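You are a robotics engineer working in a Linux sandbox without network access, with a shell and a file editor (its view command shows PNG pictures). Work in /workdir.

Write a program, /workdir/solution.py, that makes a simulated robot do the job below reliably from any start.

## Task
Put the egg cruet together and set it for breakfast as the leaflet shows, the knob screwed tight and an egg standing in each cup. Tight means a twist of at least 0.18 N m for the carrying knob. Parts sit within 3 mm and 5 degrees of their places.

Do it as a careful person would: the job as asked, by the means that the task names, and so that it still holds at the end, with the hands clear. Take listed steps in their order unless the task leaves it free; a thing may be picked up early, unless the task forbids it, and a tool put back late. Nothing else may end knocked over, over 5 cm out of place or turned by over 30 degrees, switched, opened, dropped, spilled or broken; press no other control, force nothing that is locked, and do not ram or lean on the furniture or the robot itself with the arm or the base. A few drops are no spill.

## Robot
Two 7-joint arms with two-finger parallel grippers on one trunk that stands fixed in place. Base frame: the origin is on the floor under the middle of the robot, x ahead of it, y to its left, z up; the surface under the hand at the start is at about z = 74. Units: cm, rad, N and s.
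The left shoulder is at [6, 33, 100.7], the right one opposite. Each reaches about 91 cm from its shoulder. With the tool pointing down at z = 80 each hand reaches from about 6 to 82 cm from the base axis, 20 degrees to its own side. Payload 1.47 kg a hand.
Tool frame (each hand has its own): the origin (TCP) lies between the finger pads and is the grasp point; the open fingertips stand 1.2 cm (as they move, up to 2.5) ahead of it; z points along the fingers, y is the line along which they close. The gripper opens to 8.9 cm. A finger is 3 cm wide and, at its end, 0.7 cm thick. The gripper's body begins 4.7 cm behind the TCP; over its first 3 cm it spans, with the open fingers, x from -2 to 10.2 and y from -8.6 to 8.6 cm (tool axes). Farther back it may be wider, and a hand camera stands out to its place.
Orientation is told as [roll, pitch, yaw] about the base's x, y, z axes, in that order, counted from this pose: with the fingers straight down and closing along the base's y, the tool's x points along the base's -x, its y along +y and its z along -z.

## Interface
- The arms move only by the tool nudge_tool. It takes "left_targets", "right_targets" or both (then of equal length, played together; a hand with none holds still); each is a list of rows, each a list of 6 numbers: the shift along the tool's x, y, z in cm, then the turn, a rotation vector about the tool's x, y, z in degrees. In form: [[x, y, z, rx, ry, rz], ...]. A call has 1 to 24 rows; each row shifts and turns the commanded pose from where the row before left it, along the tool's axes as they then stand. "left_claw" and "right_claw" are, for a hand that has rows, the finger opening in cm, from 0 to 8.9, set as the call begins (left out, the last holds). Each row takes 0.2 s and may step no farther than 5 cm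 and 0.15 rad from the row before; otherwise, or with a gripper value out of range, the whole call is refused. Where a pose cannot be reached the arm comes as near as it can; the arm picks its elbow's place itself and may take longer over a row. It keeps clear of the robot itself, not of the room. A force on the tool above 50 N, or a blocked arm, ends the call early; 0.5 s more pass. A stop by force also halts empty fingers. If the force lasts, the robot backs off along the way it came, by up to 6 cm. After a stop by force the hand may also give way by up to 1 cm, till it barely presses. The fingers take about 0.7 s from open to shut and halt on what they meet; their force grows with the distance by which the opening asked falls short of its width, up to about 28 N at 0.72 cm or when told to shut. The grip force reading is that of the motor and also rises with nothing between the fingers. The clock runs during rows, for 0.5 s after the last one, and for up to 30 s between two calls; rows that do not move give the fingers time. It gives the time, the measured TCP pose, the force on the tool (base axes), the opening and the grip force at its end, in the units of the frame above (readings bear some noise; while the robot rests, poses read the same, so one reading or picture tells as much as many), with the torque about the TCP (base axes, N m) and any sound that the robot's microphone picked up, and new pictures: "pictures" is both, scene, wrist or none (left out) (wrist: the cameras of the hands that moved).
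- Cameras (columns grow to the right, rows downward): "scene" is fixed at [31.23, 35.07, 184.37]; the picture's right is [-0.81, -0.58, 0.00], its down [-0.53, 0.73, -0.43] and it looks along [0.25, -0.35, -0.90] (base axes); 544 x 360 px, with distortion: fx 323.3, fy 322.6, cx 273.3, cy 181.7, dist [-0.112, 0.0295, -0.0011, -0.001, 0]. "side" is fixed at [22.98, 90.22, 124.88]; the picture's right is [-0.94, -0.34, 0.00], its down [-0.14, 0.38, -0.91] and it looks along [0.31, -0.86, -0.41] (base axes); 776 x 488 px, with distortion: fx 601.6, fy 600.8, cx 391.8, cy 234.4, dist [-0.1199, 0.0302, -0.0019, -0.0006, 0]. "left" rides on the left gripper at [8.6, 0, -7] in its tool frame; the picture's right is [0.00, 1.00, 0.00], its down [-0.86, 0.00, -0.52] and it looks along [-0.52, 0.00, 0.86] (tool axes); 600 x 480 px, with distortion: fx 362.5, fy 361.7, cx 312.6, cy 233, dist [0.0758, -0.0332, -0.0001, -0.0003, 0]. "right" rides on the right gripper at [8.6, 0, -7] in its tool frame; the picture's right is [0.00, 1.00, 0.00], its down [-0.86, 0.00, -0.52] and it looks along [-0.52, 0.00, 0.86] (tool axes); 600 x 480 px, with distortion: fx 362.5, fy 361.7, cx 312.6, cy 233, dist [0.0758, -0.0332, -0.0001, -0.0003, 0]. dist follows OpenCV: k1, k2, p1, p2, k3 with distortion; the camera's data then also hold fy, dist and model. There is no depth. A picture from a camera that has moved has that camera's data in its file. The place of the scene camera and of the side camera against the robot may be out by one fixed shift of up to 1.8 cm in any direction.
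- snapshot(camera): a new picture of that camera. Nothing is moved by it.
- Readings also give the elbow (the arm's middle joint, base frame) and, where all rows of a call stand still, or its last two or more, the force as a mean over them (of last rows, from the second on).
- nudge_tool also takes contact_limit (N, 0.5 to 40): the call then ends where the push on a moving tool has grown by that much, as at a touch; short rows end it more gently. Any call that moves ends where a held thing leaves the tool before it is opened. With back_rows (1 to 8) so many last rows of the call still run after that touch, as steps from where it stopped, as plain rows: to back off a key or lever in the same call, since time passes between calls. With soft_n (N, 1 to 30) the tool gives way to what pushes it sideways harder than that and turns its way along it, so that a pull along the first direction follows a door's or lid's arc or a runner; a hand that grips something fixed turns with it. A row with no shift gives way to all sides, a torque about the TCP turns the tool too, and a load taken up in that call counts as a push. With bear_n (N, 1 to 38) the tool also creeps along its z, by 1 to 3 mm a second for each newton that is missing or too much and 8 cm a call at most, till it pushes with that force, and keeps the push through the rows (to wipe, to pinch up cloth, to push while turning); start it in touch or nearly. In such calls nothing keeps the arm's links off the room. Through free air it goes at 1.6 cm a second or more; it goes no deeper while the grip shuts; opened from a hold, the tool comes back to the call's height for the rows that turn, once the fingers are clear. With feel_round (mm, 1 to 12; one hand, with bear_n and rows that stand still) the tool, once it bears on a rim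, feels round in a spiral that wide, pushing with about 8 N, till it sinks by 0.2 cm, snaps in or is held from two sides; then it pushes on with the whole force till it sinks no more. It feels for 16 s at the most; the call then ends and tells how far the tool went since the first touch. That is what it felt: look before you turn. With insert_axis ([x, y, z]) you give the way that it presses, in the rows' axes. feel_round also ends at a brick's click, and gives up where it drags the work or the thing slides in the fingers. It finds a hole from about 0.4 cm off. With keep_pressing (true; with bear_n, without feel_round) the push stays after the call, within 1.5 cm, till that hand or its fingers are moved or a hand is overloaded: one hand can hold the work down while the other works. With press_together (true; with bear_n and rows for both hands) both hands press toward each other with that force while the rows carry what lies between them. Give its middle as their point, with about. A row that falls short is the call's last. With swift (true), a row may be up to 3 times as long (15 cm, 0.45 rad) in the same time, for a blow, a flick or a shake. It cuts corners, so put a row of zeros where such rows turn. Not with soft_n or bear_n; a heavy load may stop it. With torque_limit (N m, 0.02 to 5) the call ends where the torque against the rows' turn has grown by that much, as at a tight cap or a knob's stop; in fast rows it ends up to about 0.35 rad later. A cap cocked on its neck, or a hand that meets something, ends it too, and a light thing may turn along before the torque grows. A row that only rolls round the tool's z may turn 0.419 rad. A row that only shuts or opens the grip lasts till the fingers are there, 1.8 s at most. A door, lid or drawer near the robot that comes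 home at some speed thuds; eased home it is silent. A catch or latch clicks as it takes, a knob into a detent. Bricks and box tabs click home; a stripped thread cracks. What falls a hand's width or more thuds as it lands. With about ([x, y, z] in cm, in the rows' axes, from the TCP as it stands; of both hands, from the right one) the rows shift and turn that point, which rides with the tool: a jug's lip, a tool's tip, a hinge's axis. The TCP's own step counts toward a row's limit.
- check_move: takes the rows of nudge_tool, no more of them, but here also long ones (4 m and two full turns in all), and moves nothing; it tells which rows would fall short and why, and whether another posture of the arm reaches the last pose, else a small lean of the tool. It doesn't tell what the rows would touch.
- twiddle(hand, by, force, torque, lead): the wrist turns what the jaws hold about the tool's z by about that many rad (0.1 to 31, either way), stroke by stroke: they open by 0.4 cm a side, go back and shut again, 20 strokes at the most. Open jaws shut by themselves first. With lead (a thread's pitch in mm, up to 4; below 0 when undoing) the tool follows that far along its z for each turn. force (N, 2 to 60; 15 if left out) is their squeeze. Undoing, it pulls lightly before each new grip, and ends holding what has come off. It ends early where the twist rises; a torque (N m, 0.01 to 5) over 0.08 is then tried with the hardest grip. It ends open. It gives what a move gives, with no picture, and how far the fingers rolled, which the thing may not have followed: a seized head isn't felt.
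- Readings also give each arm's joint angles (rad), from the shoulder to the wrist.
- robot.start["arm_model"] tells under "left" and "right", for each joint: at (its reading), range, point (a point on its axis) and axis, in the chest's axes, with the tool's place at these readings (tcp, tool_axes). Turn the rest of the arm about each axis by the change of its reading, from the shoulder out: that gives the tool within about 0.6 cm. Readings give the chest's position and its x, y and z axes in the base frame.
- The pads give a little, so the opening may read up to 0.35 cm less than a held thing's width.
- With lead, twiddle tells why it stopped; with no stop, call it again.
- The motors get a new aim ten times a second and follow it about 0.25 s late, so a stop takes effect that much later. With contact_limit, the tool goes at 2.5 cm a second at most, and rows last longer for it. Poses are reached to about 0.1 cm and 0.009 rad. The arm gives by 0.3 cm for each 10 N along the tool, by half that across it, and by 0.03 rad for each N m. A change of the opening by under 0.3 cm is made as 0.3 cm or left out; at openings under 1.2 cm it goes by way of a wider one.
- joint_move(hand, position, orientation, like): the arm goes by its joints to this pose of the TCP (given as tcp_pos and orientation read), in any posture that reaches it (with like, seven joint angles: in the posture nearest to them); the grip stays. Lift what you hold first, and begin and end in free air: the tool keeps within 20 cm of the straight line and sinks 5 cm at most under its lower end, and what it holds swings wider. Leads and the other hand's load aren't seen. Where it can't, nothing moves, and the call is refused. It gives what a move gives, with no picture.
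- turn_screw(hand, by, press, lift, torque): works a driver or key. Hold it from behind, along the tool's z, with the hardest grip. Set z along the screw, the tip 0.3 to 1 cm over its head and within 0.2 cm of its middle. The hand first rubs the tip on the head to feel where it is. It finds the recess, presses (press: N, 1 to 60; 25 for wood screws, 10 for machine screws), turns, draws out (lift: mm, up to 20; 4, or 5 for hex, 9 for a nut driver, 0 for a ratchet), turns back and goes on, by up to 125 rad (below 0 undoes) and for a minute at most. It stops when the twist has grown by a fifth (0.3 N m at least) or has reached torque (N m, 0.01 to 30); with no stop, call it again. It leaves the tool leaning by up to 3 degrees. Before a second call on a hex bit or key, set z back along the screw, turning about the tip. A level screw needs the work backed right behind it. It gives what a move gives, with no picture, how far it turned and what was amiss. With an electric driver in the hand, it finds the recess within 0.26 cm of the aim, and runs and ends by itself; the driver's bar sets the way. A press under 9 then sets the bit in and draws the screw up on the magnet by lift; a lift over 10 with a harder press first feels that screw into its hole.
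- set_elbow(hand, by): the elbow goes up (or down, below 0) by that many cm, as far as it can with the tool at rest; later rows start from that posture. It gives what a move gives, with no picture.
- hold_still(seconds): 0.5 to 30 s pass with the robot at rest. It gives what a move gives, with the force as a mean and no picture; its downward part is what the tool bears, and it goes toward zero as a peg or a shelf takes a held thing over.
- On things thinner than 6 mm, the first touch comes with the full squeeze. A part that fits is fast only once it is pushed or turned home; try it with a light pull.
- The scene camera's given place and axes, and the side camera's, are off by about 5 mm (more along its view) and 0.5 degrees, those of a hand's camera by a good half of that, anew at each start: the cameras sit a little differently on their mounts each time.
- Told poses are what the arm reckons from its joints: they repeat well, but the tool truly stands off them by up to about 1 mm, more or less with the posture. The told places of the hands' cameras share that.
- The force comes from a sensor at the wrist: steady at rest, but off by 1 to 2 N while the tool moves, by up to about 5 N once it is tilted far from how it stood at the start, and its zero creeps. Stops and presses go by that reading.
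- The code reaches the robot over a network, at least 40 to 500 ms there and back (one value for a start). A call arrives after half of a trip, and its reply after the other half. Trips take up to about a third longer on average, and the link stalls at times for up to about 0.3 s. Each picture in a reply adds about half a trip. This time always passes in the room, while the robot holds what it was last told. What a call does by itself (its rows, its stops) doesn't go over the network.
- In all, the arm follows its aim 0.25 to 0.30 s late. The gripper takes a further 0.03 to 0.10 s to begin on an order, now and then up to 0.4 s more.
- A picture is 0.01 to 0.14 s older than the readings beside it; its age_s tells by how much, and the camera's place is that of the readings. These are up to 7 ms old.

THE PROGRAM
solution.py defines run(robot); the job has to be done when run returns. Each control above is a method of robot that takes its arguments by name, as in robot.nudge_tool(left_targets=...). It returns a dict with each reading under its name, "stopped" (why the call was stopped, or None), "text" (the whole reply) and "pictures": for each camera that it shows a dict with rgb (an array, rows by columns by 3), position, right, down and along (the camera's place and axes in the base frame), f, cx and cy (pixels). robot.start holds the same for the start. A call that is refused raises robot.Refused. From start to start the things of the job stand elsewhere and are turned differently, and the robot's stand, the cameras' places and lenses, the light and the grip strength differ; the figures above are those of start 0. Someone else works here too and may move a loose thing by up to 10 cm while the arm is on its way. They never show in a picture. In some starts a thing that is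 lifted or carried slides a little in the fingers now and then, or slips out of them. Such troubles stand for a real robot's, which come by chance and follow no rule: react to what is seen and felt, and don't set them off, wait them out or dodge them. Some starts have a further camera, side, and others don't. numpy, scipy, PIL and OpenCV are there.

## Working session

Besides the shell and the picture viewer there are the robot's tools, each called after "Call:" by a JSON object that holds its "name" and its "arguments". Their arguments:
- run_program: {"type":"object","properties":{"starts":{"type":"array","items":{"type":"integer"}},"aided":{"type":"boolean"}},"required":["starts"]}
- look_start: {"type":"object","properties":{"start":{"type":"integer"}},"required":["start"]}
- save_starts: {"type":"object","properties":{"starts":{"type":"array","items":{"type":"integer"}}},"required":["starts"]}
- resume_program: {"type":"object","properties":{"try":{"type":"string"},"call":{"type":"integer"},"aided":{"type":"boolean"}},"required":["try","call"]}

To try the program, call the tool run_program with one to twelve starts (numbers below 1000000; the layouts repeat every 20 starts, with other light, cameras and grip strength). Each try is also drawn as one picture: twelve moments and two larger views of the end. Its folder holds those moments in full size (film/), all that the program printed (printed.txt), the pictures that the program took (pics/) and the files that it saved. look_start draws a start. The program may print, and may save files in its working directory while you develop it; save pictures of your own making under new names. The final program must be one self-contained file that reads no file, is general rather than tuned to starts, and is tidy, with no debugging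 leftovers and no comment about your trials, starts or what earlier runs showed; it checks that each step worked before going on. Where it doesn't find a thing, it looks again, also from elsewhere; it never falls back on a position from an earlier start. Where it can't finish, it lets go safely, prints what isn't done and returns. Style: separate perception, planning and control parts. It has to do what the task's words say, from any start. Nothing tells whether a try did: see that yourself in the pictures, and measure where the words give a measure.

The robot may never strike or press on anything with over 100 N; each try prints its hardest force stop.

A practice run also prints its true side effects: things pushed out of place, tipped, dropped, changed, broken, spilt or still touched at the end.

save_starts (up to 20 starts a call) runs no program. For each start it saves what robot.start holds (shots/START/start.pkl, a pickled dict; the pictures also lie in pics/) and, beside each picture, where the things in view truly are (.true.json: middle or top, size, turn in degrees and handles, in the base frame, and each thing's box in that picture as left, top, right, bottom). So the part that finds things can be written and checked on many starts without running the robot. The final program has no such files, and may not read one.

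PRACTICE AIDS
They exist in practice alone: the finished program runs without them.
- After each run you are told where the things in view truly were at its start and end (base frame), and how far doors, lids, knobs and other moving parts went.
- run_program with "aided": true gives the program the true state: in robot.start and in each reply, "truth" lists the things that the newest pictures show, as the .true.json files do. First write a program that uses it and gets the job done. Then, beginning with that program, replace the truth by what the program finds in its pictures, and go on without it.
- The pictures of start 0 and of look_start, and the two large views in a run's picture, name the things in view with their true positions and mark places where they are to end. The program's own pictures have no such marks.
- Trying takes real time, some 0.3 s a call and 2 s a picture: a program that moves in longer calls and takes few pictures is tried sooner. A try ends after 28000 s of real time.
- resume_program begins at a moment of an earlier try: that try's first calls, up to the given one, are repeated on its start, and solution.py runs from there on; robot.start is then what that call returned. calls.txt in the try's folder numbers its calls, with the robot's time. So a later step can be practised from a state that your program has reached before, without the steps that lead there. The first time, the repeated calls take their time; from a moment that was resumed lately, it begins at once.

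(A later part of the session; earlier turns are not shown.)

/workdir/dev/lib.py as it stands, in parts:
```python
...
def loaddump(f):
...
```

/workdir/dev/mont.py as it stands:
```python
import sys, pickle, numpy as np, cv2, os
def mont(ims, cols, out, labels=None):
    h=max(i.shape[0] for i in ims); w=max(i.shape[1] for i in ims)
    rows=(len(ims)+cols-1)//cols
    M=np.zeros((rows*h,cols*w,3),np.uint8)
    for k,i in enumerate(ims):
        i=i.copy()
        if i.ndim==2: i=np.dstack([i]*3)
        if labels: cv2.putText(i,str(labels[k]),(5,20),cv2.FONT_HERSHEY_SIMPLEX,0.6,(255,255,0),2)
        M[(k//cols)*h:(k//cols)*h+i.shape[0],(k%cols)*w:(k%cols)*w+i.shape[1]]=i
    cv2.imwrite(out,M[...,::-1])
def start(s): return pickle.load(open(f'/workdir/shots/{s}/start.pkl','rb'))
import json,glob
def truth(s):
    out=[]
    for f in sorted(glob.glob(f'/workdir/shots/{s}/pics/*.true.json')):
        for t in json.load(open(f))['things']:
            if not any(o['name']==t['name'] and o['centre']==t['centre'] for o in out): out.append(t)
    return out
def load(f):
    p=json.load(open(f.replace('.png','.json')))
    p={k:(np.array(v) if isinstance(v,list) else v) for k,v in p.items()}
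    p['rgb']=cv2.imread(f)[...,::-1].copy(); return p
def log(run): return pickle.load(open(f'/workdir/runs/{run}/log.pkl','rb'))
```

Call:
{"name": "run_program", "arguments": {"starts": [500,501,502,503,504,505]}}

```text
start 500: the program ran to its end; ended at 6061 s after 2664 calls; force stops 0; side effects: none; picture: runs/028_start500/film.png
truly, at the start (base frame, cm): wooden column middle [42.5, 23.5, 76.4], turned 20.0 degrees; spoon bar middle [76.3, 34.1, 75.4], turned -91.0 degrees; egg cup middle [60.5, 43.8, 77.1], turned 67.0 degrees; boiled egg middle [51.4, -15.0, 76.8], turned 69.0 degrees; egg cup middle [66.2, 29.8, 77.1], turned 142.0 degrees; boiled egg middle [48.1, -34.1, 76.8], turned 81.0 degrees; egg cup middle [67.4, 39.3, 77.1], turned -91.0 degrees; boiled egg middle [65.9, -16.0, 77.9], turned -90.0 degrees; egg cup middle [56.7, 19.5, 77.1], turned 77.0 degrees; boiled egg middle [74.2, -44.5, 76.2], turned 63.0 degrees; egg spoon middle [74.4, -14.5, 80.7], turned -90.0 degrees; egg spoon middle [74.4, -19.0, 80.7], turned -90.0 degrees; egg spoon middle [74.4, -23.5, 80.7], turned -90.0 degrees; egg spoon middle [74.4, -28.0, 80.7], turned -90.0 degrees; salt pot middle [68.1, -34.3, 77.7], turned -20.0 degrees; pepper pot middle [62.3, -23.5, 77.7], turned 13.0 degrees
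truly, at the end (base frame, cm): wooden column middle [63.4, 2.6, 78.1], turned 120.0 degrees; spoon bar middle [63.4, 2.6, 81.1], turned 90.0 degrees; egg cup middle [68.2, 6.2, 77.1], turned 71.0 degrees; boiled egg middle [68.0, -1.0, 79.7], turned -154.0 degrees; egg cup middle [58.7, -1.1, 77.1], turned -23.0 degrees; boiled egg middle [58.7, -1.1, 79.7], turned 101.0 degrees; egg cup middle [58.7, 6.1, 77.1], turned -114.0 degrees; boiled egg middle [68.2, 6.2, 79.7], turned -88.0 degrees; egg cup middle [68.0, -1.0, 77.1], turned -105.0 degrees; boiled egg middle [58.7, 6.1, 79.7], turned 81.0 degrees; egg spoon middle [75.2, -6.0, 74.5], turned 112.0 degrees; egg spoon middle [63.5, -0.8, 80.7], turned -89.0 degrees; egg spoon middle [74.0, -7.8, 74.3], turned 115.0 degrees; egg spoon middle [75.1, -10.5, 74.3], turned 97.0 degrees; salt pot middle [63.4, 11.6, 77.7], turned 61.0 degrees; pepper pot middle [63.4, -6.5, 77.7], turned -109.0 degrees
setback: the spoon slipped out of the fingers
setback: the spoon slipped out of the fingers
setback: the spoon slipped out of the fingers
setback: there is no way to bring the spoon to its place
setback: there is no way to bring the spoon to its place
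setback: there is no way to bring the spoon to its place
setback: there is no way to bring the spoon to its place
setback: there is no way to bring the spoon to its place
setback: there is no way to bring the spoon to its place
setback: there is no way to bring the spoon to its place
setback: there is no way to bring the spoon to its place
setback: there is no way to bring the spoon to its place
setback: there is no way to bring the spoon to its place
setback: there is no way to bring the spoon to its place
setback: there is no way to bring the spoon to its place
setback: there is no way to bring the spoon to its place
setback: there is no way to bring the spoon to its place
setback: there is no way to bring the spoon to its place
setback: there is no way to bring the spoon to its place
setback: there is no way to bring the spoon to its place
setback: there is no way to bring the spoon to its place
setback: there is no way to bring the spoon to its place
setback: there is no way to bring the spoon to its place
setback: there is no way to bring the spoon to its place
setback: there is no way to bring the spoon to its place
setback: there is no way to bring the spoon to its place
setback: there is no way to bring the spoon to its place
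setback: there is no way to bring the spoon to its place
setback: there is no way to bring the spoon to its place
setback: there is no way to bring the spoon to its place
not done: spoon 2, spoon 3, spoon 4

start 501: the program ran to its end; ended at 11641 s after 5345 calls; force stops 0; side effects: none; picture: runs/028_start501/film.png
truly, at the start (base frame, cm): wooden column middle [47.3, 27.9, 76.4], turned -55.0 degrees; spoon bar middle [77.8, 37.3, 75.4], turned 62.0 degrees; egg cup middle [59.4, 43.5, 77.1], turned -159.0 degrees; boiled egg middle [57.4, -17.0, 77.9], turned -90.0 degrees; egg cup middle [65.2, 20.6, 77.1], turned 151.0 degrees; boiled egg middle [48.6, -16.1, 76.8], turned 30.0 degrees; egg cup middle [66.4, 40.9, 77.1], turned -93.0 degrees; boiled egg middle [69.1, -17.7, 77.7], turned 171.0 degrees; egg cup middle [58.0, 31.5, 77.1], turned 134.0 degrees; boiled egg middle [75.9, -38.1, 77.7], turned 136.0 degrees; egg spoon middle [73.9, -15.5, 80.7], turned -90.0 degrees; egg spoon middle [73.9, -20.0, 80.7], turned -90.0 degrees; egg spoon middle [73.9, -24.5, 80.7], turned -90.0 degrees; egg spoon middle [73.9, -29.0, 80.7], turned -90.0 degrees; salt pot middle [57.3, -39.2, 77.7], turned 20.0 degrees; pepper pot middle [64.2, -35.2, 77.7], turned -132.0 degrees
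truly, at the end (base frame, cm): wooden column middle [65.0, 1.7, 78.1], turned -32.0 degrees; spoon bar middle [65.1, 1.7, 81.1], turned -77.0 degrees; egg cup middle [59.9, 4.5, 77.1], turned -170.0 degrees; boiled egg middle [79.7, -10.4, 76.1], turned -153.0 degrees; egg cup middle [72.1, -1.8, 77.5], turned -134.0 degrees; boiled egg middle [69.2, 0.4, 77.8], turned -135.0 degrees; egg cup middle [61.1, -2.2, 77.3], turned 112.0 degrees; boiled egg middle [61.7, 0.1, 78.4], turned 169.0 degrees; egg cup middle [48.6, 1.1, 76.2], turned -11.0 degrees; boiled egg middle [59.9, 4.6, 79.7], turned 102.0 degrees; egg spoon middle [62.1, -5.3, 76.1], turned 114.0 degrees; egg spoon middle [64.2, 4.8, 80.7], turned -155.0 degrees; egg spoon middle [65.7, -1.6, 80.7], turned 146.0 degrees; egg spoon middle [62.3, -11.7, 74.3], turned -94.0 degrees; salt pot middle [63.6, 10.6, 77.7], turned 112.0 degrees; pepper pot middle [67.9, -10.6, 75.6], turned -84.0 degrees
setback: the spoon slipped out of the fingers
setback: the spoon slipped out of the fingers
setback: the spoon slipped out of the fingers
setback: the spoon slipped out of the fingers
setback: the spoon slipped out of the fingers
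setback: there is no way to put the spoon down
setback: the spoon slipped out of the fingers
setback: there is no way to put the spoon down
setback: the spoon couldn't be lifted
setback: the spoon couldn't be lifted
setback: the spoon slipped out of the fingers
setback: the fingers met something on the way to the egg
setback: there is no cup to be seen
setback: there is no cup to be seen
setback: the cup is not where it was
setback: the cup is no longer where it was
setback: the cup is not where it was
setback: the cup is not where it was
setback: the cup is no longer where it was
setback: the fingers met something on the way to the cup
setback: the cup doesn't stay in its place
setback: the cup doesn't stay in its place
setback: the cup doesn't stay in its place
setback: the cup doesn't stay in its place
setback: the cup doesn't stay in its place
setback: the fingers didn't close on the cup as they should
setback: the cup doesn't stay in its place
setback: the cup doesn't stay in its place
setback: the cup doesn't stay in its place
setback: the cup doesn't stay in its place
not done: cup 1, cup 2, cup 3, cup 4, egg 1, egg 2, egg 3, egg 4, salt pot, pepper pot, spoon 1, spoon 2, spoon 3, spoon 4

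start 502: the program ran to its end; ended at 6642 s after 2845 calls; force stops 1, the hardest at 50 N; side effects: none; picture: runs/028_start502/film.png
truly, at the start (base frame, cm): wooden column middle [52.2, 20.8, 77.3], turned 111.0 degrees; spoon bar middle [72.4, 32.3, 75.4], turned 131.0 degrees; egg cup middle [52.8, 34.5, 77.1], turned -92.0 degrees; boiled egg middle [42.8, -16.3, 76.8], turned 109.0 degrees; egg cup middle [49.9, 14.9, 77.1], turned 74.0 degrees; boiled egg middle [44.7, -24.4, 76.8], turned 135.0 degrees; egg cup middle [61.3, 31.9, 77.1], turned -92.0 degrees; boiled egg middle [49.0, -41.8, 77.7], turned -99.0 degrees; egg cup middle [60.8, 16.8, 77.1], turned 1.0 degrees; boiled egg middle [56.4, -37.1, 77.7], turned 114.0 degrees; egg spoon middle [68.9, -20.5, 80.7], turned -90.0 degrees; egg spoon middle [68.9, -25.0, 80.7], turned -90.0 degrees; egg spoon middle [68.9, -29.5, 80.7], turned -90.0 degrees; egg spoon middle [68.9, -34.0, 80.7], turned -90.0 degrees; salt pot middle [64.3, -47.4, 75.4], turned -179.0 degrees; pepper pot middle [64.1, -19.3, 77.7], turned -24.0 degrees
truly, at the end (base frame, cm): wooden column middle [58.3, -2.5, 78.1], turned 80.0 degrees; spoon bar middle [58.4, -2.5, 81.1], turned 90.0 degrees; egg cup middle [63.1, 1.2, 77.1], turned -96.0 degrees; boiled egg middle [53.6, -6.0, 79.7], turned 109.0 degrees; egg cup middle [63.1, -6.0, 77.1], turned 91.0 degrees; boiled egg middle [63.1, -5.9, 79.7], turned 121.0 degrees; egg cup middle [53.6, 1.1, 77.1], turned -109.0 degrees; boiled egg middle [53.6, 1.1, 79.7], turned -86.0 degrees; egg cup middle [53.6, -6.0, 77.1], turned -162.0 degrees; boiled egg middle [63.1, 1.2, 79.7], turned 117.0 degrees; egg spoon middle [66.4, -22.8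, 75.3], turned -180.0 degrees; egg spoon middle [58.3, -5.6, 80.7], turned -89.0 degrees; egg spoon middle [58.5, 0.8, 80.7], turned 92.0 degrees; egg spoon middle [58.5, -8.3, 80.7], turned -89.0 degrees; salt pot middle [58.4, 6.5, 77.7], turned -120.0 degrees; pepper pot middle [58.4, -11.5, 77.7], turned -121.0 degrees
setback: the spoon slipped out of the fingers
setback: the spoon can't be made out in the hand
setback: the spoon slipped out of the fingers
setback: the spoon slipped out of the fingers
setback: the spoon slipped out of the fingers
setback: the spoon slipped out of the fingers
setback: the spoon slipped out of the fingers
setback: there is no way to bring the spoon to its place
setback: there is no way to bring the spoon to its place
setback: there is no way to bring the spoon to its place
setback: there is no way to bring the spoon to its place
setback: there is no way to bring the spoon to its place
setback: there is no way to bring the spoon to its place
setback: there is no way to bring the spoon to its place
setback: there is no way to bring the spoon to its place
setback: there is no way to bring the spoon to its place
setback: there is no way to bring the spoon to its place
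setback: there is no way to bring the spoon to its place
setback: there is no way to bring the spoon to its place
setback: there is no way to bring the spoon to its place
setback: there is no way to bring the spoon to its place
setback: there is no way to bring the spoon to its place
setback: there is no way to bring the spoon to its place
setback: there is no way to bring the spoon to its place
setback: there is no way to bring the spoon to its place
setback: there is no way to bring the spoon to its place
setback: there is no way to bring the spoon to its place
setback: there is no way to bring the spoon to its place
setback: there is no way to bring the spoon to its place
setback: there is no way to bring the spoon to its place
not done: spoon 4

start 503: the program ran to its end; ended at 5050 s after 2262 calls; force stops 1, the hardest at 75 N; side effects: none; picture: runs/028_start503/film.png
truly, at the start (base frame, cm): wooden column middle [46.5, 25.0, 76.4], turned 48.0 degrees; spoon bar middle [78.5, 43.9, 74.5], turned -89.0 degrees; egg cup middle [63.2, 45.4, 77.1], turned -67.0 degrees; boiled egg middle [49.4, -29.9, 76.8], turned 75.0 degrees; egg cup middle [62.9, 21.8, 77.1], turned 28.0 degrees; boiled egg middle [48.1, -18.6, 76.2], turned 109.0 degrees; egg cup middle [73.6, 32.9, 77.1], turned -31.0 degrees; boiled egg middle [60.6, -33.1, 77.7], turned -42.0 degrees; egg cup middle [75.5, 15.1, 76.0], turned 169.0 degrees; boiled egg middle [53.2, -39.3, 77.7], turned -58.0 degrees; egg spoon middle [73.9, -15.5, 80.7], turned -90.0 degrees; egg spoon middle [73.9, -20.0, 80.7], turned -90.0 degrees; egg spoon middle [73.9, -24.5, 80.7], turned -90.0 degrees; egg spoon middle [73.9, -29.0, 80.7], turned -90.0 degrees; salt pot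 middle [77.5, -29.6, 77.7], turned 95.0 degrees; pepper pot middle [69.0, -23.7, 77.7], turned 31.0 degrees
truly, at the end (base frame, cm): wooden column middle [63.3, 2.5, 78.1], turned 65.0 degrees; spoon bar middle [63.4, 2.6, 81.1], turned -90.0 degrees; egg cup middle [68.0, -1.1, 77.1], turned 84.0 degrees; boiled egg middle [58.6, -1.0, 79.7], turned 84.0 degrees; egg cup middle [58.6, -1.0, 77.1], turned -125.0 degrees; boiled egg middle [58.7, 6.2, 79.7], turned 15.0 degrees; egg cup middle [68.2, 6.1, 77.1], turned -33.0 degrees; boiled egg middle [68.0, -1.1, 79.7], turned 138.0 degrees; egg cup middle [58.7, 6.2, 77.1], turned -154.0 degrees; boiled egg middle [68.2, 6.1, 79.7], turned 147.0 degrees; egg spoon middle [63.5, -3.1, 80.7], turned -82.0 degrees; egg spoon middle [63.4, 5.7, 80.7], turned -90.0 degrees; egg spoon middle [63.4, -0.5, 80.7], turned -89.0 degrees; egg spoon middle [63.5, 8.5, 80.7], turned -90.0 degrees; salt pot middle [63.4, 11.6, 77.7], turned 170.0 degrees; pepper pot middle [63.4, -6.5, 77.7], turned -58.0 degrees
setback: the fingers didn't close on the spoon bar as they should
setback: the spoon bar slipped out of the fingers
setback: the spoon slipped out of the fingers
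setback: the spoon slipped out of the fingers
setback: the spoon doesn't stay in its place
setback: the spoon doesn't stay in its place
setback: the spoon slipped out of the fingers
setback: the spoon slipped out of the fingers
setback: the fingers didn't close on the spoon as they should
the cruet is put together and set

start 504: the program ran to its end; ended at 3529 s after 1643 calls; force stops 0; side effects: none; picture: runs/028_start504/film.png
truly, at the start (base frame, cm): wooden column middle [46.9, 24.1, 76.4], turned -103.0 degrees; spoon bar middle [73.6, 42.0, 75.4], turned 87.0 degrees; egg cup middle [59.2, 41.7, 77.1], turned -88.0 degrees; boiled egg middle [48.7, -24.1, 76.8], turned 27.0 degrees; egg cup middle [65.4, 26.6, 77.1], turned 19.0 degrees; boiled egg middle [50.5, -35.1, 76.8], turned -169.0 degrees; egg cup middle [67.7, 42.0, 77.1], turned -88.0 degrees; boiled egg middle [60.6, -14.0, 77.7], turned -157.0 degrees; egg cup middle [67.9, 33.5, 77.1], turned -88.0 degrees; boiled egg middle [69.1, -25.5, 77.7], turned 171.0 degrees; egg spoon middle [73.9, -15.5, 80.7], turned -90.0 degrees; egg spoon middle [73.9, -20.0, 80.7], turned -90.0 degrees; egg spoon middle [73.9, -24.5, 80.7], turned -90.0 degrees; egg spoon middle [73.9, -29.0, 80.7], turned -90.0 degrees; salt pot middle [58.9, -38.6, 77.7], turned 136.0 degrees; pepper pot middle [81.8, -31.1, 75.4], turned 89.0 degrees
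truly, at the end (base frame, cm): wooden column middle [63.3, 2.6, 78.1], turned -81.0 degrees; spoon bar middle [63.4, 2.6, 81.1], turned -90.0 degrees; egg cup middle [68.1, -1.0, 77.1], turned -120.0 degrees; boiled egg middle [58.8, 6.2, 79.7], turned 23.0 degrees; egg cup middle [58.8, 6.2, 77.1], turned 4.0 degrees; boiled egg middle [68.1, -0.9, 79.7], turned 1.0 degrees; egg cup middle [68.0, 6.3, 77.1], turned -105.0 degrees; boiled egg middle [68.0, 6.4, 79.7], turned -75.0 degrees; egg cup middle [58.7, -0.9, 77.1], turned 89.0 degrees; boiled egg middle [58.8, -0.9, 79.7], turned 180.0 degrees; egg spoon middle [63.3, 5.7, 80.7], turned -94.0 degrees; egg spoon middle [63.4, -3.4, 80.7], turned -89.0 degrees; egg spoon middle [63.4, -0.5, 80.7], turned -90.0 degrees; egg spoon middle [63.5, 8.5, 80.7], turned -93.0 degrees; salt pot middle [63.4, 11.6, 77.7], turned -140.0 degrees; pepper pot middle [63.4, -6.4, 77.7], turned 146.0 degrees
setback: the spoon slipped out of the fingers
setback: the spoon slipped out of the fingers
setback: the spoon slipped out of the fingers
setback: the spoon slipped out of the fingers
setback: the fingers didn't close on the spoon as they should
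setback: the spoon slipped out of the fingers
setback: the spoon slipped out of the fingers
the cruet is put together and set

start 505: the program ran to its end; ended at 3105 s after 1459 calls; force stops 0; side effects: none; picture: runs/028_start505/film.png
truly, at the start (base frame, cm): wooden column middle [50.1, 18.6, 77.3], turned 78.0 degrees; spoon bar middle [72.0, 34.4, 75.4], turned -47.0 degrees; egg cup middle [53.9, 43.9, 76.0], turned -38.0 degrees; boiled egg middle [44.2, -18.2, 76.8], turned 63.0 degrees; egg cup middle [57.4, 16.3, 77.1], turned 101.0 degrees; boiled egg middle [51.7, -33.8, 77.7], turned 2.0 degrees; egg cup middle [61.0, 34.7, 77.1], turned -94.0 degrees; boiled egg middle [72.8, -32.6, 77.7], turned 92.0 degrees; egg cup middle [58.1, 24.0, 77.1], turned 165.0 degrees; boiled egg middle [60.2, -37.1, 77.7], turned -73.0 degrees; egg spoon middle [68.9, -20.5, 80.7], turned -90.0 degrees; egg spoon middle [68.9, -25.0, 80.7], turned -90.0 degrees; egg spoon middle [68.9, -29.5, 80.7], turned -90.0 degrees; egg spoon middle [68.9, -34.0, 80.7], turned -90.0 degrees; salt pot middle [50.3, -43.5, 77.7], turned 162.0 degrees; pepper pot middle [55.6, -18.2, 77.7], turned 164.0 degrees
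truly, at the end (base frame, cm): wooden column middle [58.4, -2.4, 78.1], turned 104.0 degrees; spoon bar middle [58.4, -2.5, 81.1], turned -90.0 degrees; egg cup middle [53.8, 1.2, 77.1], turned -165.0 degrees; boiled egg middle [53.7, -6.1, 79.7], turned 46.0 degrees; egg cup middle [63.2, -6.0, 77.1], turned -159.0 degrees; boiled egg middle [63.2, -6.0, 79.7], turned 3.0 degrees; egg cup middle [53.7, -6.1, 77.1], turned 93.0 degrees; boiled egg middle [53.8, 1.2, 79.7], turned 90.0 degrees; egg cup middle [63.2, 1.2, 77.1], turned -171.0 degrees; boiled egg middle [63.2, 1.2, 79.7], turned -51.0 degrees; egg spoon middle [58.4, 0.6, 80.7], turned 91.0 degrees; egg spoon middle [58.4, 3.2, 80.7], turned -90.0 degrees; egg spoon middle [58.2, -5.7, 80.7], turned -90.0 degrees; egg spoon middle [58.2, -8.3, 80.7], turned 90.0 degrees; salt pot middle [58.3, 6.6, 77.7], turned -91.0 degrees; pepper pot middle [58.4, -11.5, 77.7], turned 53.0 degrees
setback: the cup is not where it was
setback: the spoon slipped out of the fingers
setback: the spoon slipped out of the fingers
setback: the spoon slipped out of the fingers
setback: the spoon slipped out of the fingers
setback: the spoon can't be made out in the hand
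setback: the spoon slipped out of the fingers
the cruet is put together and set
```

```bash
cd /workdir; FROM="spoon 1@" python dev/sm.py 028 501 | cut -c1-1500 | head -c 5500
```

```text
=== start 501 spoon 1@537: R1>0 w0.45 <no route right [ 0.04 0.8 0.03 1.02 -0.03 1.3 -1.55] [ 0.46 0.74 0.1 1.01 -0.07 1.42 -1.07> <tour there is no clear way> DROP !!@544 the spoon slipped; <gone [('spoon', '[ 73.76 -28.91 80.8 ] t1 h152')]> R8>8 w0.45 DROP !!@631 the spoon slipped; <gone []> R8>8 w0.45 DROP !!@719 the spoon slipped; <gone []> R8>8 w0.45 DROP !!@806 the spoon slipped; <gone []> R37>53@t0 r0.04 w0.67 tap-1.1 l0.12 R8>8 w0.45 DROP !!@919 the spoon slipped; <gone []> R0>0@t90 r-0.03 w0.67 SLID@1021(2.36,24) !!@1021 there is no way to put the spoon down; <free_hand there is no way to put the spoon down> <gone []> R45>45@t0 r0.06 w0.72 tap-0.9 l0.12 R7>8 w0.45 DROP !!@1134 the spoon slipped; <gone [('spoon', '[ 67.92 -12.87 80.79] t0 h-40')]> R17>30@t90 w0.67 !!@1225 there is no way to put the spoon down; <free_hand there is no way to put the spoon down> <gone []> R37>53@t0 r0.02 w0.67 tap-1.0 l-0.02 R8>8 w0.45 l-0.07 d(0.18,1.6) 
  spoon 2@1358: R7>0@t999 r-0.03 w0.67 <askew 0.67 [0.12 1.62 1.62] q 0.78 0.14 0.1 [68.64 -9.39 79.4 ] t90 h-179 ERR [-5.26 6.11 > <way down [46.74 1.02 74.61] t90 h-135 0.45> l-0.14 R37>53@t0 r0.07 w0.67 <REFUSED joint_move it found no way there; nothing moved [62.4 -3.9 94.2] [ 0.38 0.26 0.05 > tap-1.1 l-0.01 R8>8 w0.67 l-0.07 d(0.16,1.9) 
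  spoon 3@1441: L3>0@t999 r0.10 w0.80 !!@1455 the spoon couldn't be lifted; <gone []> L0>0@t999 r0.05 w0.77 !!@1544 the spoon couldn't be lifted; <gone []> R3>0@t999 r0.25 w0.77 <askew 0.77 [ 0.44 10.79 10.79] q 0.71 0.59 0.3 [61.57 -5.19 80.73] t88 h-141 ERR [-12.33 1> <way down [48.24 16.02 74.61] t90 h-135 0.18> <free_hand the spoon slipped> !!@1631 the spoon slipped; <gone [('spoon', '[63.35 5.86 80.79] t2 h180'), ('spoon', '[61.96 -5.27 76.23] t89 h-141'),> 
  egg 1@1818: L9>7 <met [ 0.3 -0.03 2.03] [-0.8 0.3 0.7]> !!@1823 the fingers met something on the way to the egg; <no route right [ 0.88 0.32 -0.04 1.79 -0.6 1.37 2.03] [-0.53 -0.07 0.04 2.29 0.75 1.08 -1.> <tour there is no clear way> <gone [('egg', '[64.15 -0.18 78.66] t146 h-100'), ('cup', '[67.93 6.15 77.19] t0 h4'), ('cu> !!@1984 there is no cup to be seen; <tour a pose is out of reach> <tour a pose is out of reach> <gone []> !!@2101 there is no cup to be seen; <tour a pose is out of reach> <gone []> !!@2254 the cup is not where it was; <no route right [-0.18 0.59 0.04 1.38 0.43 0.96 -0.73] [-0.43 -0.08 -0.01 2.46 1.41 0.63 -1> <tour there is no clear way> <no route right [ 0.41 -0.04 0.28 2.23 -0.61 0.87 1.46] [ 0.43 0.78 -1.33 1.83 1.23 1.87 -1> <tour there is no clear way> <gone [('cup', '[58.52 -1.12 77.19] t0 h-135')]> 
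  cup 1@2397: L8>7 !!@2404 the cup is no longer where it was; <gone [('egg', '[61.48 -0.32 78.52] t65 h100')]> !!@2568 the cup is not where it was; <no route right [ 0.39 -0.48 0.07 2.82 -1.03 0.28 1.88] [-0.61 -0.08 0.06 2.33 0.83 1.07 -1> <tour there is no clear way> <gone []> !!@2706 the cup is not where it was; <no route right [ 0.43 0.3 -0.05 1.97 -0.9 0.41 1.77] [-0.32 0.42 0.03 1.77 0.98 0.86 -1.53> <tour there is no clear way> <gone []> L8>7 SLID@2846(0.26,3) l5.36 p5.36 f(0.31,-0.18,5.35) SLID@2854(0.30,3) <way down cup 1 [67.94 -1.08 77.18] t0 h-15 5.22> l5.51 p5.50 f(0.51,-0.31,5.23) L25>26@t79 !!@2878 the cup is no longer where it was; <tour a pose is out of reach> <no route right [ 0.07 0.76 0.06 1.14 0.55 1.09 -1.01] [ 0.14 0.8 -1.15 1.82 1.53 1.83 -1.9> <tour there is no clear way> <gone [('egg', '[68.94 6.15 79.89] t2 h63')]> L26>26@t79 <met [-0.39 0.57 1.51] [-0.3 -0.8 0. ]> !!@3044 the fingers met something on the way to the cup; <tour a pose is out of reach> <gone [('egg', '[102.7 50.16 77.08] t58 h93')]> L37>0@t999 <askew 4.83 [0.2 2.24 2.24] q 0.60 0.83 0.9 [71.64 -6.09 82.86] t79 h-54 ERR [ 6.44 -26.69 > <way down [ 46.74 -10.98 76.15] t79 h-135 1.09> l0.02 R9>0@t999 <askew 4.72 [0.1 0.97 0.97] q 0.54 0.98 1.0 [ 46.71 -10.95 81.15] t81 h-135 ERR [-18.49 -31> <way down [48.24 1.02 76.15] t79 h-135 0.08> l0.08 R10>0@t999 <askew 4.77 [0.08 0.19 0.19] q 0.55 0.99 1.0 [48.29 0.95 81.26] t81 h-135 ERR [-16.91 -19.6> <way down [48.24 1.02 76.15] t79 h-135 0.12>
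```

```bash
cd /workdir; FROM="spoon 1@" python dev/sm.py 028 503 504 505 | sed 's/<gone \[\]>//g; s/!!@[0-9]* the spoon slipped;//g' | head -c 7500
```

```text
=== start 503 spoon 1@766: R1>0 w0.44 DROP   R8>7 w0.44 l-0.08 d(0.12,3.0,7) 
  spoon 2@886: R15>15 w0.44 DROP   R14>0@t999 w0.96 <askew 0.96 [0.13 2.53 2.53] q 0.75 0.71 0.5 [ 73.96 -15.7 86.23] t4 h-152 ERR [ 0.06 -0.2 > <way down [ 73.96 -20.18 80.7 ] t0 h-108 0.07> tap-0.2 tap-0.9 l0.01 R6>0@t999 w0.68 <askew 0.68 [0.03 2.55 2.55] q 0.72 0.86 0.1 [ 73.77 -20.19 86.12] t4 h-170 ERR [-0.13 -0.1> <way down [ 73.97 -29.18 80.69] t0 h-108 0.10> tap-0.1 tap-1.0 l1.14 p0.85 R3>0@t999 w0.88 <askew 0.88 [0.06 2.76 2.76] q 0.72 0.84 0.4 [ 74.19 -29.23 86.14] t2 h-154 ERR [ 0.29 -0.2> <way down [ 73.97 -29.18 80.69] t0 h-108 0.24> tap-0.0 tap-0.0 tap-0.0 tap-0.0 tap-0.0 tap-0.0 tap-0.0 tap-0.2 tap-1.1 l1.04 p1.01 R3>0@t999 w0.76 <askew 0.76 [0.05 2.45 2.45] q 0.69 0.73 0.2 [ 74.07 -29.21 86.2 ] t2 h-161 ERR [ 0.17 -0.2> <way down [ 73.97 -29.18 80.69] t0 h-108 0.38> tap0.0 tap0.0 tap-0.0 tap0.0 tap0.0 tap0.0 tap0.0 tap0.0 tap0.0 tap-1.0 l0.99 p0.95 R4>0@t999 w0.92 <askew 0.92 [0.2 3.95 3.95] q 0.71 0.68 0.5 [ 73.75 -29.13 86.09] t5 h-178 ERR [-0.15 -0.13> <way down [ 73.97 -29.18 80.69] t0 h-108 0.74> tap-0.1 tap-0.1 tap-0.1 tap-0.1 tap-0.1 tap-0.1 tap-0.1 tap-0.1 tap-0.1 tap-0.1 tap-0.1 tap-0.1 tap-0.1 tap-0.1 tap-0.1 tap-0.9 l1.06 p1.04 R3>0@t999 w0.68 <askew 0.68 [0.02 2.55 2.55] q 0.68 0.57 0.1 [ 74.12 -29.13 86.05] t1 h63 ERR [ 0.22 -0.13 > <way down [ 73.97 -29.18 80.69] t0 h-108 0.06> tap0.0 tap-0.3 tap0.0 tap-0.0 tap0.0 tap0.0 tap0.0 tap-0.4 tap0.0 tap0.0 tap0.0 tap0.0 tap0.0 tap-0.0 tap0.0 tap0.0 tap0.0 tap0.0 tap0.0 l3.09 p3.10 tap-0.0 tap-1.1 l0.13 R2>0@t999 w0.68 <askew 0.68 [0.03 3.27 3.27] q 0.70 0.59 0.1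 [ 73.8 -29.35 86.13] t3 h172 ERR [-0.1 -0.35 5> <way down [ 73.97 -29.18 80.69] t0 h-108 0.74> tap0.1 tap0.0 tap0.0 tap0.0 tap0.0 tap0.0 tap0.0 tap0.0 tap0.0 tap0.0 tap0.0 tap0.0 tap0.0 tap0.0 tap-1.0 l0.34 !!@1283 the spoon doesn't stay in its place;  R2>0@t999 w0.68 <askew 0.68 [0.05 5.01 5.01] q 0.74 0.57 0.2 [ 73.58 -29.36 86.14] t8 h-177 ERR [-0.32 -0.3> <way down [ 73.97 -29.18 80.69] t0 h-108 0.28> tap0.0 tap0.0 tap0.0 tap0.1 tap0.0 tap0.0 tap0.0 tap0.1 tap0.0 tap0.0 tap0.0 tap0.0 tap0.0 tap0.0 tap0.0 tap0.0 tap0.1 tap0.0 tap0.1 l3.17 p3.17 tap0.0 tap0.1 tap0.0 tap0.0 tap0.1 tap0.0 tap0.0 tap0.0 tap0.0 tap0.0 tap0.0 tap0.0 tap0.0 tap0.0 tap0.0 tap0.0 tap0.0 tap0.1 tap0.1 l3.15 p3.15 tap0.0 tap0.0 tap0.0 tap0.0 tap0.0 tap0.0 tap0.0 tap0.0 tap0.0 tap0.0 tap0.0 tap0.0 tap0.0 tap0.0 tap0.0 tap0.0 tap0.0 tap0.0 tap0.0 l3.12 p3.12 <free_hand the spoon doesn't go into its place> R1>0@t999 r-0.51 w0.68 <askew 0.68 [0.91 1.8 1.8 ] q 0.94 0.72 0.2 [ 40.46 -15.1 79.19] t89 h-153 ERR [-33.44 0.4 > <way down [48.41 15.87 74.55] t90 h-135 0.78> l0.53 R0>0@t999 r-0.05 w0.68 <askew 0.68 [0.21 1.11 1.11] q 0.94 0.93 0.2 [48.51 16.04 79.89] t95 h-135 ERR [-25.39 31.5> <free_hand there is no way to put the spoon down> R0>0@t999 r0.00 w0.68 <askew 0.68 [0.03 1.21 1.21] q 0.96 0.47 0.2 [47.1 14.59 79.35] t90 h-136 ERR [-26.8 30.09 > <way down [48.41 15.87 74.55] t90 h-135 0.68> l0.73 R1>0@t999 r-0.05 w0.68 <askew 0.68 [0.07 1.46 1.46] q 0.91 0.89 0.2 [48.45 15.94 79.76] t96 h-135 ERR [-25.45 31.4> <free_hand there is no way to put the spoon down> R0>0@t999 r-0.02 w0.68 <askew 0.68 [0.29 1.48 1.48] q 0.95 0.48 0.3 [47. 14.4 79.6] t89 h-136 ERR [-26.9 29.9 -1.1> <free_hand there is no way to put the spoon down> R0>0@t999 r-0.03 w0.68 <askew 0.68 [0.07 0.51 0.51] q 0.96 0.72 0.2 [47.54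 14.92 79.38] t90 h-137 ERR [-26.36 30.4> <way down [48.41 15.87 74.55] t90 h-135 0.69> l0.74 !!@1629 the spoon doesn't stay in its place;  R21>0@t999 r5.98 w0.68 <askew 0.68 [ 1.66 28.55 28.56] q 0.52 0.50 0.8 [65.67 7.03 85.05] t157 h-59 ERR [-8.23 22.> <free_hand there is no way to put the spoon down> R15>75@t0 r-0.03 w0.68 tap-0.1 tap-0.1 tap-0.1 tap-0.1 tap-1.0 l-0.01 R16>15 w0.48 l-0.06 d(0.15,1.8) 
  spoon 3@1800: R57>37@t0 r0.07 w0.68 tap-0.9 l0.04 R2>0 w0.44 DROP   R8>7 w0.44 SLID@1924(0.26,2) l0.07 d(0.15,1.1) 
  spoon 4@1943: R41>52@t0 w0.68 <REFUSED joint_move it found no way there; nothing moved [ 65.7 -17.3 85.6] [ 0.17 0.4 0.05> <way down [ 73.97 -24.68 80.7 ] t0 h-108 1.36> tap-1.1 l0.06 R18>15 w0.44 DROP   R4>0@t999 r0.03 w0.12 <width 0.12> !!@2069 the fingers didn't close on the spoon as they should;  R5>0@t999 r0.11 w0.72 <askew 0.72 [ 1.63 8.64 14.7 ] q 0.48 0.84 0.3 [66.42 -6.02 79.72] t80 h-32 ERR [-7.48 9.48> <way down [ 73.96 -15.68 80.71] t0 h-108 1.80> <REFUSED joint_move it found no way there; nothing moved [ 71.2 -16.4 90.4] [ 0.18 0.74 -0.> <<nudge_tool stopped in row 16 (right hand): the force on the tool passed its limit at 75 N (the readings >> <free_hand the right arm was stopped: stopped in row 16 (right hand): the force on the tool> <no route right [ 0.88 1.66 -1.2 2.05 -0.01 -1.08 1.45] [ 2.28 1.22 -1.34 2.8 0.12 -0.38 1.> <tour there is no clear way> <no route right [ 0.88 1.66 -1.2 2.05 -0.01 -1.08 1.45] [ 2.33 1.29 -1.34 2.47 0.17 -0.02 1> <tour there is no clear way> <no route right [ 0.88 1.66 -1.2 2.05 -0.01 -1.08 1.45] [ 2.14 1.38 -1.32 1.91 0.15 0.35 1.> <tour there is no clear way> R52>37@t0 r0.15 w0.68 tap-1.0 l0.04 R13>15 w0.68 l0.21 d(0.10,2.7) END 2262 calls 5050s cpu 573
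=== start 504 spoon 1@560: R1>0 w0.45 DROP   R8>7 w0.45 l-0.08 d(0.13,3.8) 
  spoon 2@680: R16>15 w0.45 <no route right [ 0.12 0.81 -0.02 1.02 0.29 1.26 1.62] [0.48 0.65 0.01 1.22 0.23 1.11 1.99]> <tour there is no clear way> DROP  <gone [('spoon', '[ 73.82 -19.8 80.61] t2 h-168')]> R27>30@t0 w0.67 tap-0.1 tap-0.1 tap-0.1 tap-0.9 l-0.03 R15>15 w0.45 l6.58 p6.60 f(-0.13,-0.23,-0.01) d(0.13,4.5) 
  spoon 3@845: R20>0@t999 r-0.10 w0.67 <askew 0.67 [0.2 0.36 0.41] q 0.79 0.86 0.4 [ 70.19 -28.08 80.9 ] t94 h-95 ERR [-3.71 0.92 > <free_hand there is no way to put the spoon down> R38>52@t0 r0.07 w0.67 tap-1.0 l0.10 R8>7 w0.45 DROP   R43>52@t0 r0.02 w0.67 tap-1.1 l0.06 R1>0 w0.45 l-0.07 d(0.19,1.5) 
  spoon 4@1036: R15>15@t90 r0.21 w0.67 SLID@1050(0.14,1) l-0.11 R45>45@t0 r0.06 w0.67 tap-0.1 tap0.1 tap0.0 tap-0.9 l0.14 R16>15 w0.67 DROP   L4>0@t999 r0.12 w0.00 <width 0.00> !!@1192 the fingers didn't close on the spoon as they should;  L18>0@t999 r-0.02 w0.67 <askew 0.67 [ 0.21 8.38 22.61] q 0.73 0.72 0.3 [72.95 4.2 80.39] t102 h31 ERR [-0.95 19.7 -> <free_hand there is no way to put the spoon down> L0>0@t90 r0.05 w0.67 l-0.13 R45>45@t0 r0.06 w0.67 tap-1.0 l0.11 R15>15 w0.48 DROP   R16>15 w0.67 DROP  <gone [('spoon', '[68.22 -6.78 81.57] t1 h180')]> R34>0@t999 r0.11 w0.67 <askew 0.67 [0.2 2.09 6.09] q 0.88 0.89 0.6 [75.01 -1.4 79.6 ] t88 h75 ERR [ 1.11 14.1 -1.1> <way down [46.9 1.14 74.54] t90 h-45 1.97> l-0.07 R38>52@t0 r0.12 w0.67 tap-1.1 l0.05 R15>15 w0.48 l6.52 p5.92 l0.63 p0.67 f(-0.07,0.00,0.01) d(0.08,0.7,4) END 1643 calls 3528s cpu 284
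=== start 505 spoon 1@564: R1>0 w0.44 DROP   R0>0 w0.44 DROP   R1>0 w0.44 l6.21 p6.23 f(0.03,-0.22,-0.29) d(0.24,3.3) 
  spoon 2@761: R1>0 w0.44 DROP  <gone [('spoon', '[58.14 1.16 81.56] t3 h-11')]> R44>53@t0 w0.68 <way down [ 68.92 -24.99 80.61] t0 h-41 1.23> tap-1.1 l0.10 R2>0 w0.44 SLID@886(0.11,1) l0.02 d(0.19,1.1) 
  spoon 3@907: R15>0@t999 r-0.17 w0.68 <askew 0.68 [0.3 6.1 6.15] q 0.85 0.66 0.4 [67.95 -0.69 80.83] t102 h21 ERR [-0.95 19.81 0.> <free_hand there is no way to put the spoon down> L0>0@t90 r-0.02 w0.68 l0.66 R43>53@t0 r0.06 w0.68 <way down [ 68.92 -24.99 80.61] t0 h-41 1.19> tap-1.1 l0.07 R2>0 w0.44 DROP  <gone [('spoon', '[59.67 -7.13 81.56] t3 h38')]> R37>53@t0 r0.16 w0.68 SLID@1074(0.13,1) !!@1074 the spoon can't be m
```

```bash
cd /workdir; for s in 500 501 502 503 504 505; do ls -l --time-style=+%H:%M runs/028_start$s/log.txt | awk '{print $6,$7}'; done; ls -l --time-style=+%H:%M solution.py; grep -n "75 N\|REFUSED\|nudged instead" runs/028_start503/log.txt | cut -c1-330; echo; grep -n -B6 -A3 "passed its limit" runs/028_start502/log.txt | cut -c1-260
```

```text
05:56 runs/028_start500/log.txt
07:42 runs/028_start501/log.txt
05:56 runs/028_start502/log.txt
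05:45 runs/028_start503/log.txt
05:19 runs/028_start504/log.txt
05:16 runs/028_start505/log.txt
-rw-r--r-- 1 agent agent 135132 04:23 solution.py
993:[1953 4419 540] REFUSED joint_move it found no way there; nothing moved [ 65.7 -17.3  85.6] [ 0.17  0.4   0.05  2.05 -0.9   0.2  -0.24] from [-0.06  0.24  0.18  2.44 -0.58 -0.47  0.71]
994:[1954 4425 540] nudged instead [-0.    0.03 -0.14] [-0.11  0.01  0.12 -0.02 -0.1   0.04  0.07]
1061:[2155 4830 564] REFUSED joint_move it found no way there; nothing moved [ 71.2 -16.4  90.4] [ 0.18  0.74 -0.    2.08 -0.17 -1.02  0.05] from [ 1.13  2.   -1.61  2.02  0.26 -1.18  1.8 ]
1062:[2156 4834 564]    >> nudge_tool stopped in row 16 (right hand): the force on the tool passed its limit at 75 N (the readings are from after the stop) | stops so far: 1, the hardest at 75 N
1063:[2156 4834 564] nudged instead [ -0.97 -19.89 -13.23] [ 0.7   0.92 -1.2  -0.03  0.17 -0.05  1.39]
1064:[2156 4834 564] free_hand the right arm was stopped: stopped in row 16 (right hand): the force on the tool passed its limit at 75 N (the readings are from after the stop); the commanded pose is now the measured one
1071:[2157 4835 564]    >> nudge_tool stopped in row 2 (right hand): touch | stops so far: 1, the hardest at 75 N
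1077:[2175 4874 569]    >> nudge_tool stopped in row 4 (right hand): touch | stops so far: 1, the hardest at 75 N
1086:[2188 4902 570]    >> nudge_tool stopped in row 16 (right hand): touch | stops so far: 1, the hardest at 75 N
1097:[2211 4950 571]    >> nudge_tool stopped in row 12 (right hand): touch | stops so far: 1, the hardest at 75 N

272-[574 1467 100] locate spoon [58.02 -5.45 80.38] t3 h2 q 0.23 0.00 1.2 ERR [-10.88  15.05  -0.32] truth tilt 0
273-[574 1467 100] gone [('spoon', '[58.16 -6.27 81.49] t10 h178')]
274-[574 1467 102] found spoon [ 66.38 -22.86  75.2 ] t90 h91 q 0.76 ERR [-2.52  2.14 -5.5 ] truth tilt 0
275-[581 1494 113] locate spoon [ 68.87 -24.96  80.64] t1 h-157 q 0.75 1.00 1.6 ERR [-0.03  0.04 -0.06] truth tilt 0
276-[581 1494 113] plan spoon 1 ['R:0.2+0.2+0.4(t1>0)']
277-[586 1505 114] ready [0. 0. 0.] q 0.64 1.00 0.8 opening 3.10
278:[588 1511 114]    >> nudge_tool stopped in row 1 (right hand): the force on the tool passed its limit at 50 N (the readings are from after the stop) | stops so far: 1, the hardest at 50 N
279-[588 1511 114] closed spoon 0.44 [ 0.1 -0.   0.1] [ 0.02  0.01 -0.09]
280-[589 1512 114] held 0.44 [-0.  0. -0.] q 0.54 0.95 0.5 ERR [-0.12  0.08  0.01] truth tilt 0
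281-[592 1521 114] follow spoon [-0.11 -0.14  0.    0.12  0.06  0.01] [ 0.99 -1.13  0.28] q 0.11 0.71 still 0.05 was 0.67 SLID
```

```bash
cd /workdir; cat src/42_routes.py | sed -n 18,90p; grep -h "REFUSED" runs/02[2-8]*/log.txt | cut -c1-70 | sed 's/^\[[0-9 ]*\]//' | cut -c1-50 | sort | uniq -c; grep -h "nudged instead" runs/02[2-8]*/log.txt | cut -c1-140
```

```text
def rest_pose(body, scene):
    return tool_pose((40, body.side * 33 + 3, scene.level + 28), 0, 0)


def resting_arm(body, scene):
    """The room that an arm takes while it waits for the other."""
    return arm_solids(body, body.solve(rest_pose(body, scene)[None], wall=scene.wall)[0][0])


def between(start, end, step):
    count = max(1, int(np.ceil(np.abs(end - start).max() / step)))
    return np.linspace(start, end, count + 1)[1:]


class Route:
    """The search for a way between two postures. Near its ends it may be as close to things as they are."""

    def __init__(self, body, start, goal, load, solids):
        self.body, self.load, self.solids = body, load, solids
        self.ends = np.array([start, goal])
        self.tools, self.end_gaps = body.tool(self.ends), self.gaps(self.ends)

    def gaps(self, postures):
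        """For each posture, the clearance of the hand with its load and of the arm."""
        links = self.body.links(postures)
        return np.array([self.solids.clearance(*self.load.spheres(links[:, 6] @ self.body.tool_at_zero)),
                         self.solids.clearance(self.body.spheres(links), ARM_SPHERES[:, 4])])

    def free(self, postures):
        away = np.linalg.norm(self.body.tool(postures)[:, None, :3, 3] - self.tools[:, :3, 3], axis=2)
        needed = (self.end_gaps[:, None] - 0.15 + 0.12 * np.maximum(away - 2, 0)).min(2)
        return (self.gaps(postures) >= np.minimum(needed, [[1.8], [2.0]])).all(0)

    def clear(self, first, second):
        return all(self.free(between(first, second, step)).all() for step in (0.15, 0.02))

    def exits(self, end, height, count=3):
        """The nearest postures that can be got to from an end and have the tool at that height."""
        joints, tool = self.ends[end], self.tools[end]
        leans = turn(unit(np.cross(Z, self.body.shoulder - tool[:3, 3])), (0, 12, 25)) @ frame(tool[:3, :3])
        spots = lattice(span(8, 4), span(8, 4)) + (*tool[:2, 3], height)
        postures, reached = self.body.solve(products(frame(origin=spots), leans), joints)
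        ways = np.repeat(np.linalg.norm(spots - tool[:3, 3], axis=1), len(leans))
        costs = ways + 8 * np.abs(postures - joints).max(1)
        ranked = [postures[k] for k in costs.argsort() if reached[k]]
        return list(islice((posture for posture in ranked if self.clear(joints, posture)), count))

    def options(self, level, wall):
        """Strings of postures to go by, the lowest and shortest first."""
        yield []
        exits = [[]], [[]]
        for rise in (0.5, 4, 8, 13, 19):
            height = self.tools[:, 2, 3].max() + rise
            exits = [[[]] + [[posture] for posture in self.exits(end, height)] for end in (0, 1)]
            yield from sorted((first + last for first in exits[0] for last in exits[1] if first or last), key=len)
        hubs = tool_pose([(x, self.body.side * y, level + 32) for x, y in ((42, 22), (42, 8), (50, 22))], 0, 0)
        for hub in self.body.solve(hubs, wall=wall)[0]:
            yield from (first + [np.append(hub[:6], spin)] + last
                        for spin in self.ends[:, 6] for first in exits[0] for last in exits[1])

    def find(self, level, wall):
        """The postures to pass through after the start, or None."""
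        for option in self.options(level, wall):
            legs = list(zip([self.ends[0]] + option, option + [self.ends[1]]))
            if all(self.clear(*leg) for leg in sorted(legs, key=lambda leg: -np.abs(leg[1] - leg[0]).max())):
                return np.concatenate([between(*leg, 1.2) for leg in legs])
        return None


      9  REFUSED joint_move it found no way there; nothing
[157 322 50] nudged instead [  8.06  -8.02 -25.75] [-0.11  0.7  -0.07 -0.38 -0.04 -0.29  0.22]
[159 324 50] nudged instead [-0.02 -0.16 -2.09] [-0.    0.04 -0.   -0.01  0.   -0.02  0.02]
[146 276 33] nudged instead [  5.67  -4.29 -17.07] [-0.07  0.41 -0.05 -0.13 -0.03 -0.22  0.2 ]
[478 1052 110] nudged instead [ 0.07  0.03 -0.04] [-0.04  0.01  0.05 -0.02  0.07  0.   -0.07]
[147 286 27] nudged instead [-0.03 -0.3  -6.6 ] [-0.01  0.18  0.01 -0.1   0.02 -0.   -0.06]
[1392 2833 372] nudged instead [-0.09 -0.07  0.12] [ 0.1  -0.   -0.11  0.01  0.05 -0.02 -0.03]
[975 2402 200] nudged instead [-0.03  0.01 -0.13] [-0.13  0.01  0.14 -0.01 -0.07  0.02  0.05]
[1954 4425 540] nudged instead [-0.    0.03 -0.14] [-0.11  0.01  0.12 -0.02 -0.1   0.04  0.07]
[2156 4834 564] nudged instead [ -0.97 -19.89 -13.23] [ 0.7   0.92 -1.2  -0.03  0.17 -0.05  1.39]
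```

```bash
cd /workdir; sed -n 1052,1063p runs/028_start503/log.txt | cut -c1-200; echo; awk -F'[][ ]' '$2>=1612 && $2<=1640' runs/028_start501/log.txt | cut -c1-220 | head -24; sed -n 1619,1634p runs/028_start501/calls.txt | tr '\n' ';'; ls runs/028_start501 | grep -E "^d16[0-3]"; cd dev; timeout 200 python - <<'E'
exec(open('/workdir/dev/lib.py').read())
ims=[];lab=[]
for f in sorted(glob.glob('/workdir/runs/028_start501/d16[123]?_*.pkl')):
    views,sc,part,d=loaddump(f)
    for v in views[:2]: ims.append(cv2.resize(np.clip(v.image,0,255).astype(np.uint8),(400,320))); lab.append(f.split('/')[-1][1:-4])
for f in [sorted(glob.glob('/workdir/runs/028_start500/d2[56]??_inspect.pkl'))[-1], sorted(glob.glob('/workdir/runs/028_start502/d2[78]??_inspect.pkl'))[-1]]:
    views,sc,part,d=loaddump(f); print(f)
    for v in views[:2]: ims.append(cv2.resize(np.clip(v.image,0,255).astype(np.uint8),(400,320))); lab.append(f[14:-12])
mont(ims,4,'/workdir/tmp/a.png',lab)
E
```

```text
[2140 4790 555] locate spoon [66.98 -6.26 76.28] t89 h-31 q 0.62 0.97 1.5 ERR [-6.92  9.24 -4.42] truth tilt 0
[2140 4790 563] plan spoon 4 ['R:3.1(t5>0)@t999 fetch']
[2144 4808 563] ready [ 0.13 -0.15 -0.  ] q 0.60 0.99 1.0 opening 3.12
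[2146 4814 563]    >> nudge_tool stopped in row 8 (right hand): touch | 
[2146 4814 563] touched [ 0.01  0.02 -0.26] [ 0.3 -0.5  0.2] True
[2146 4814 563] rise 0.11 0.02
[2148 4816 563] closed spoon 0.72 [-0.14 -0.03  0.01] [ 0.01 -0.01 -0.01]
[2150 4821 563] askew 0.72 [ 1.63  8.64 14.7 ] q 0.48 0.84 0.3 [66.42 -6.02 79.72] t80 h-32 ERR [-7.48  9.48 -0.98] truth tilt 0
[2150 4821 564] way down  [ 73.96 -15.68  80.71] t0 h-108 1.80
[2155 4830 564] REFUSED joint_move it found no way there; nothing moved [ 71.2 -16.4  90.4] [ 0.18  0.74 -0.    2.08 -0.17 -1.02  0.05] from [ 1.13  2.   -1.61  2.02  0.26 -1.18  1.8 ]
[2156 4834 564]    >> nudge_tool stopped in row 16 (right hand): the force on the tool passed its limit at 75 N (the readings are from after the stop) | stops so far: 1, the hardest at 75 N
[2156 4834 564] nudged instead [ -0.97 -19.89 -13.23] [ 0.7   0.92 -1.2  -0.03  0.17 -0.05  1.39]

[1614 3253 421] locate spoon [61.41 -4.86 76.13] t90 h-130 q 0.63 1.00 1.7 ERR [-12.49  10.64  -4.57] truth tilt 0
[1614 3253 421] gone []
[1620 3275 434] locate spoon [61.43 -4.89 76.13] t90 h-130 q 0.61 1.00 1.7 ERR [-12.47  10.61  -4.57] truth tilt 0
[1620 3275 440] plan spoon 3 ['R:6.7(t3>0)@t999 fetch']
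[1624 3286 440] ready [-0.09 -0.03  0.  ] q 0.63 0.82 0.7 opening 2.06
[1626 3291 440]    >> nudge_tool stopped in row 4 (right hand): touch | 
[1626 3291 440] touched [-0.03  0.    0.  ] [-0.8  1.1  0.6] True
[1626 3291 440] rise 0.25 0.00
[1628 3293 440] closed spoon 0.77 [-0.38  0.53 -3.33] [ 0.06  0.03 -0.23]
[1630 3297 440] askew 0.77 [ 0.44 10.79 10.79] q 0.71 0.59 0.3 [61.57 -5.19 80.73] t88 h-141 ERR [-12.33  10.31   0.03] truth tilt 0
[1630 3297 441] way down  [48.24 16.02 74.61] t90 h-135 0.18
[1631 3299 441] SLIP 0.77 0.00 [59.66 -7.29 92.03]
[1631 3299 441] free_hand the spoon slipped out of the fingers
[1631 3299 441] TROUBLE the spoon slipped out of the fingers
[1632 3300 441]    >> nudge_tool stopped in row 1 (right hand): the held thing left the tool | heard: thud
[1632 3300 441] LOOK AGAIN
1619 3274.7 s nudge_tool;1620 3282.4 s joint_move;1621 3283.9 s joint_move;1622 3284.9 s joint_move;1623 3286.3 s nudge_tool;1624 3290.0 s nudge_tool;1625 3291.4 s nudge_tool;1626 3292.2 s nudge_tool;1627 3293.2 s nudge_tool;1628 3296.2 s nudge_tool;1629 3297.1 s nudge_tool;1630 3299.1 s joint_move;1631 3299.6 s nudge_tool;1632 3301.4 s joint_move;1633 3302.8 s nudge_tool;1634 3303.6 s nudge_tool;d1614_inspect.pkl
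d161_ready.pkl
d1620_inspect.pkl
d1624_ready.pkl
d1630_held.pkl
/workdir/runs/028_start500/d2660_inspect.pkl
/workdir/runs/028_start502/d2841_inspect.pkl
```

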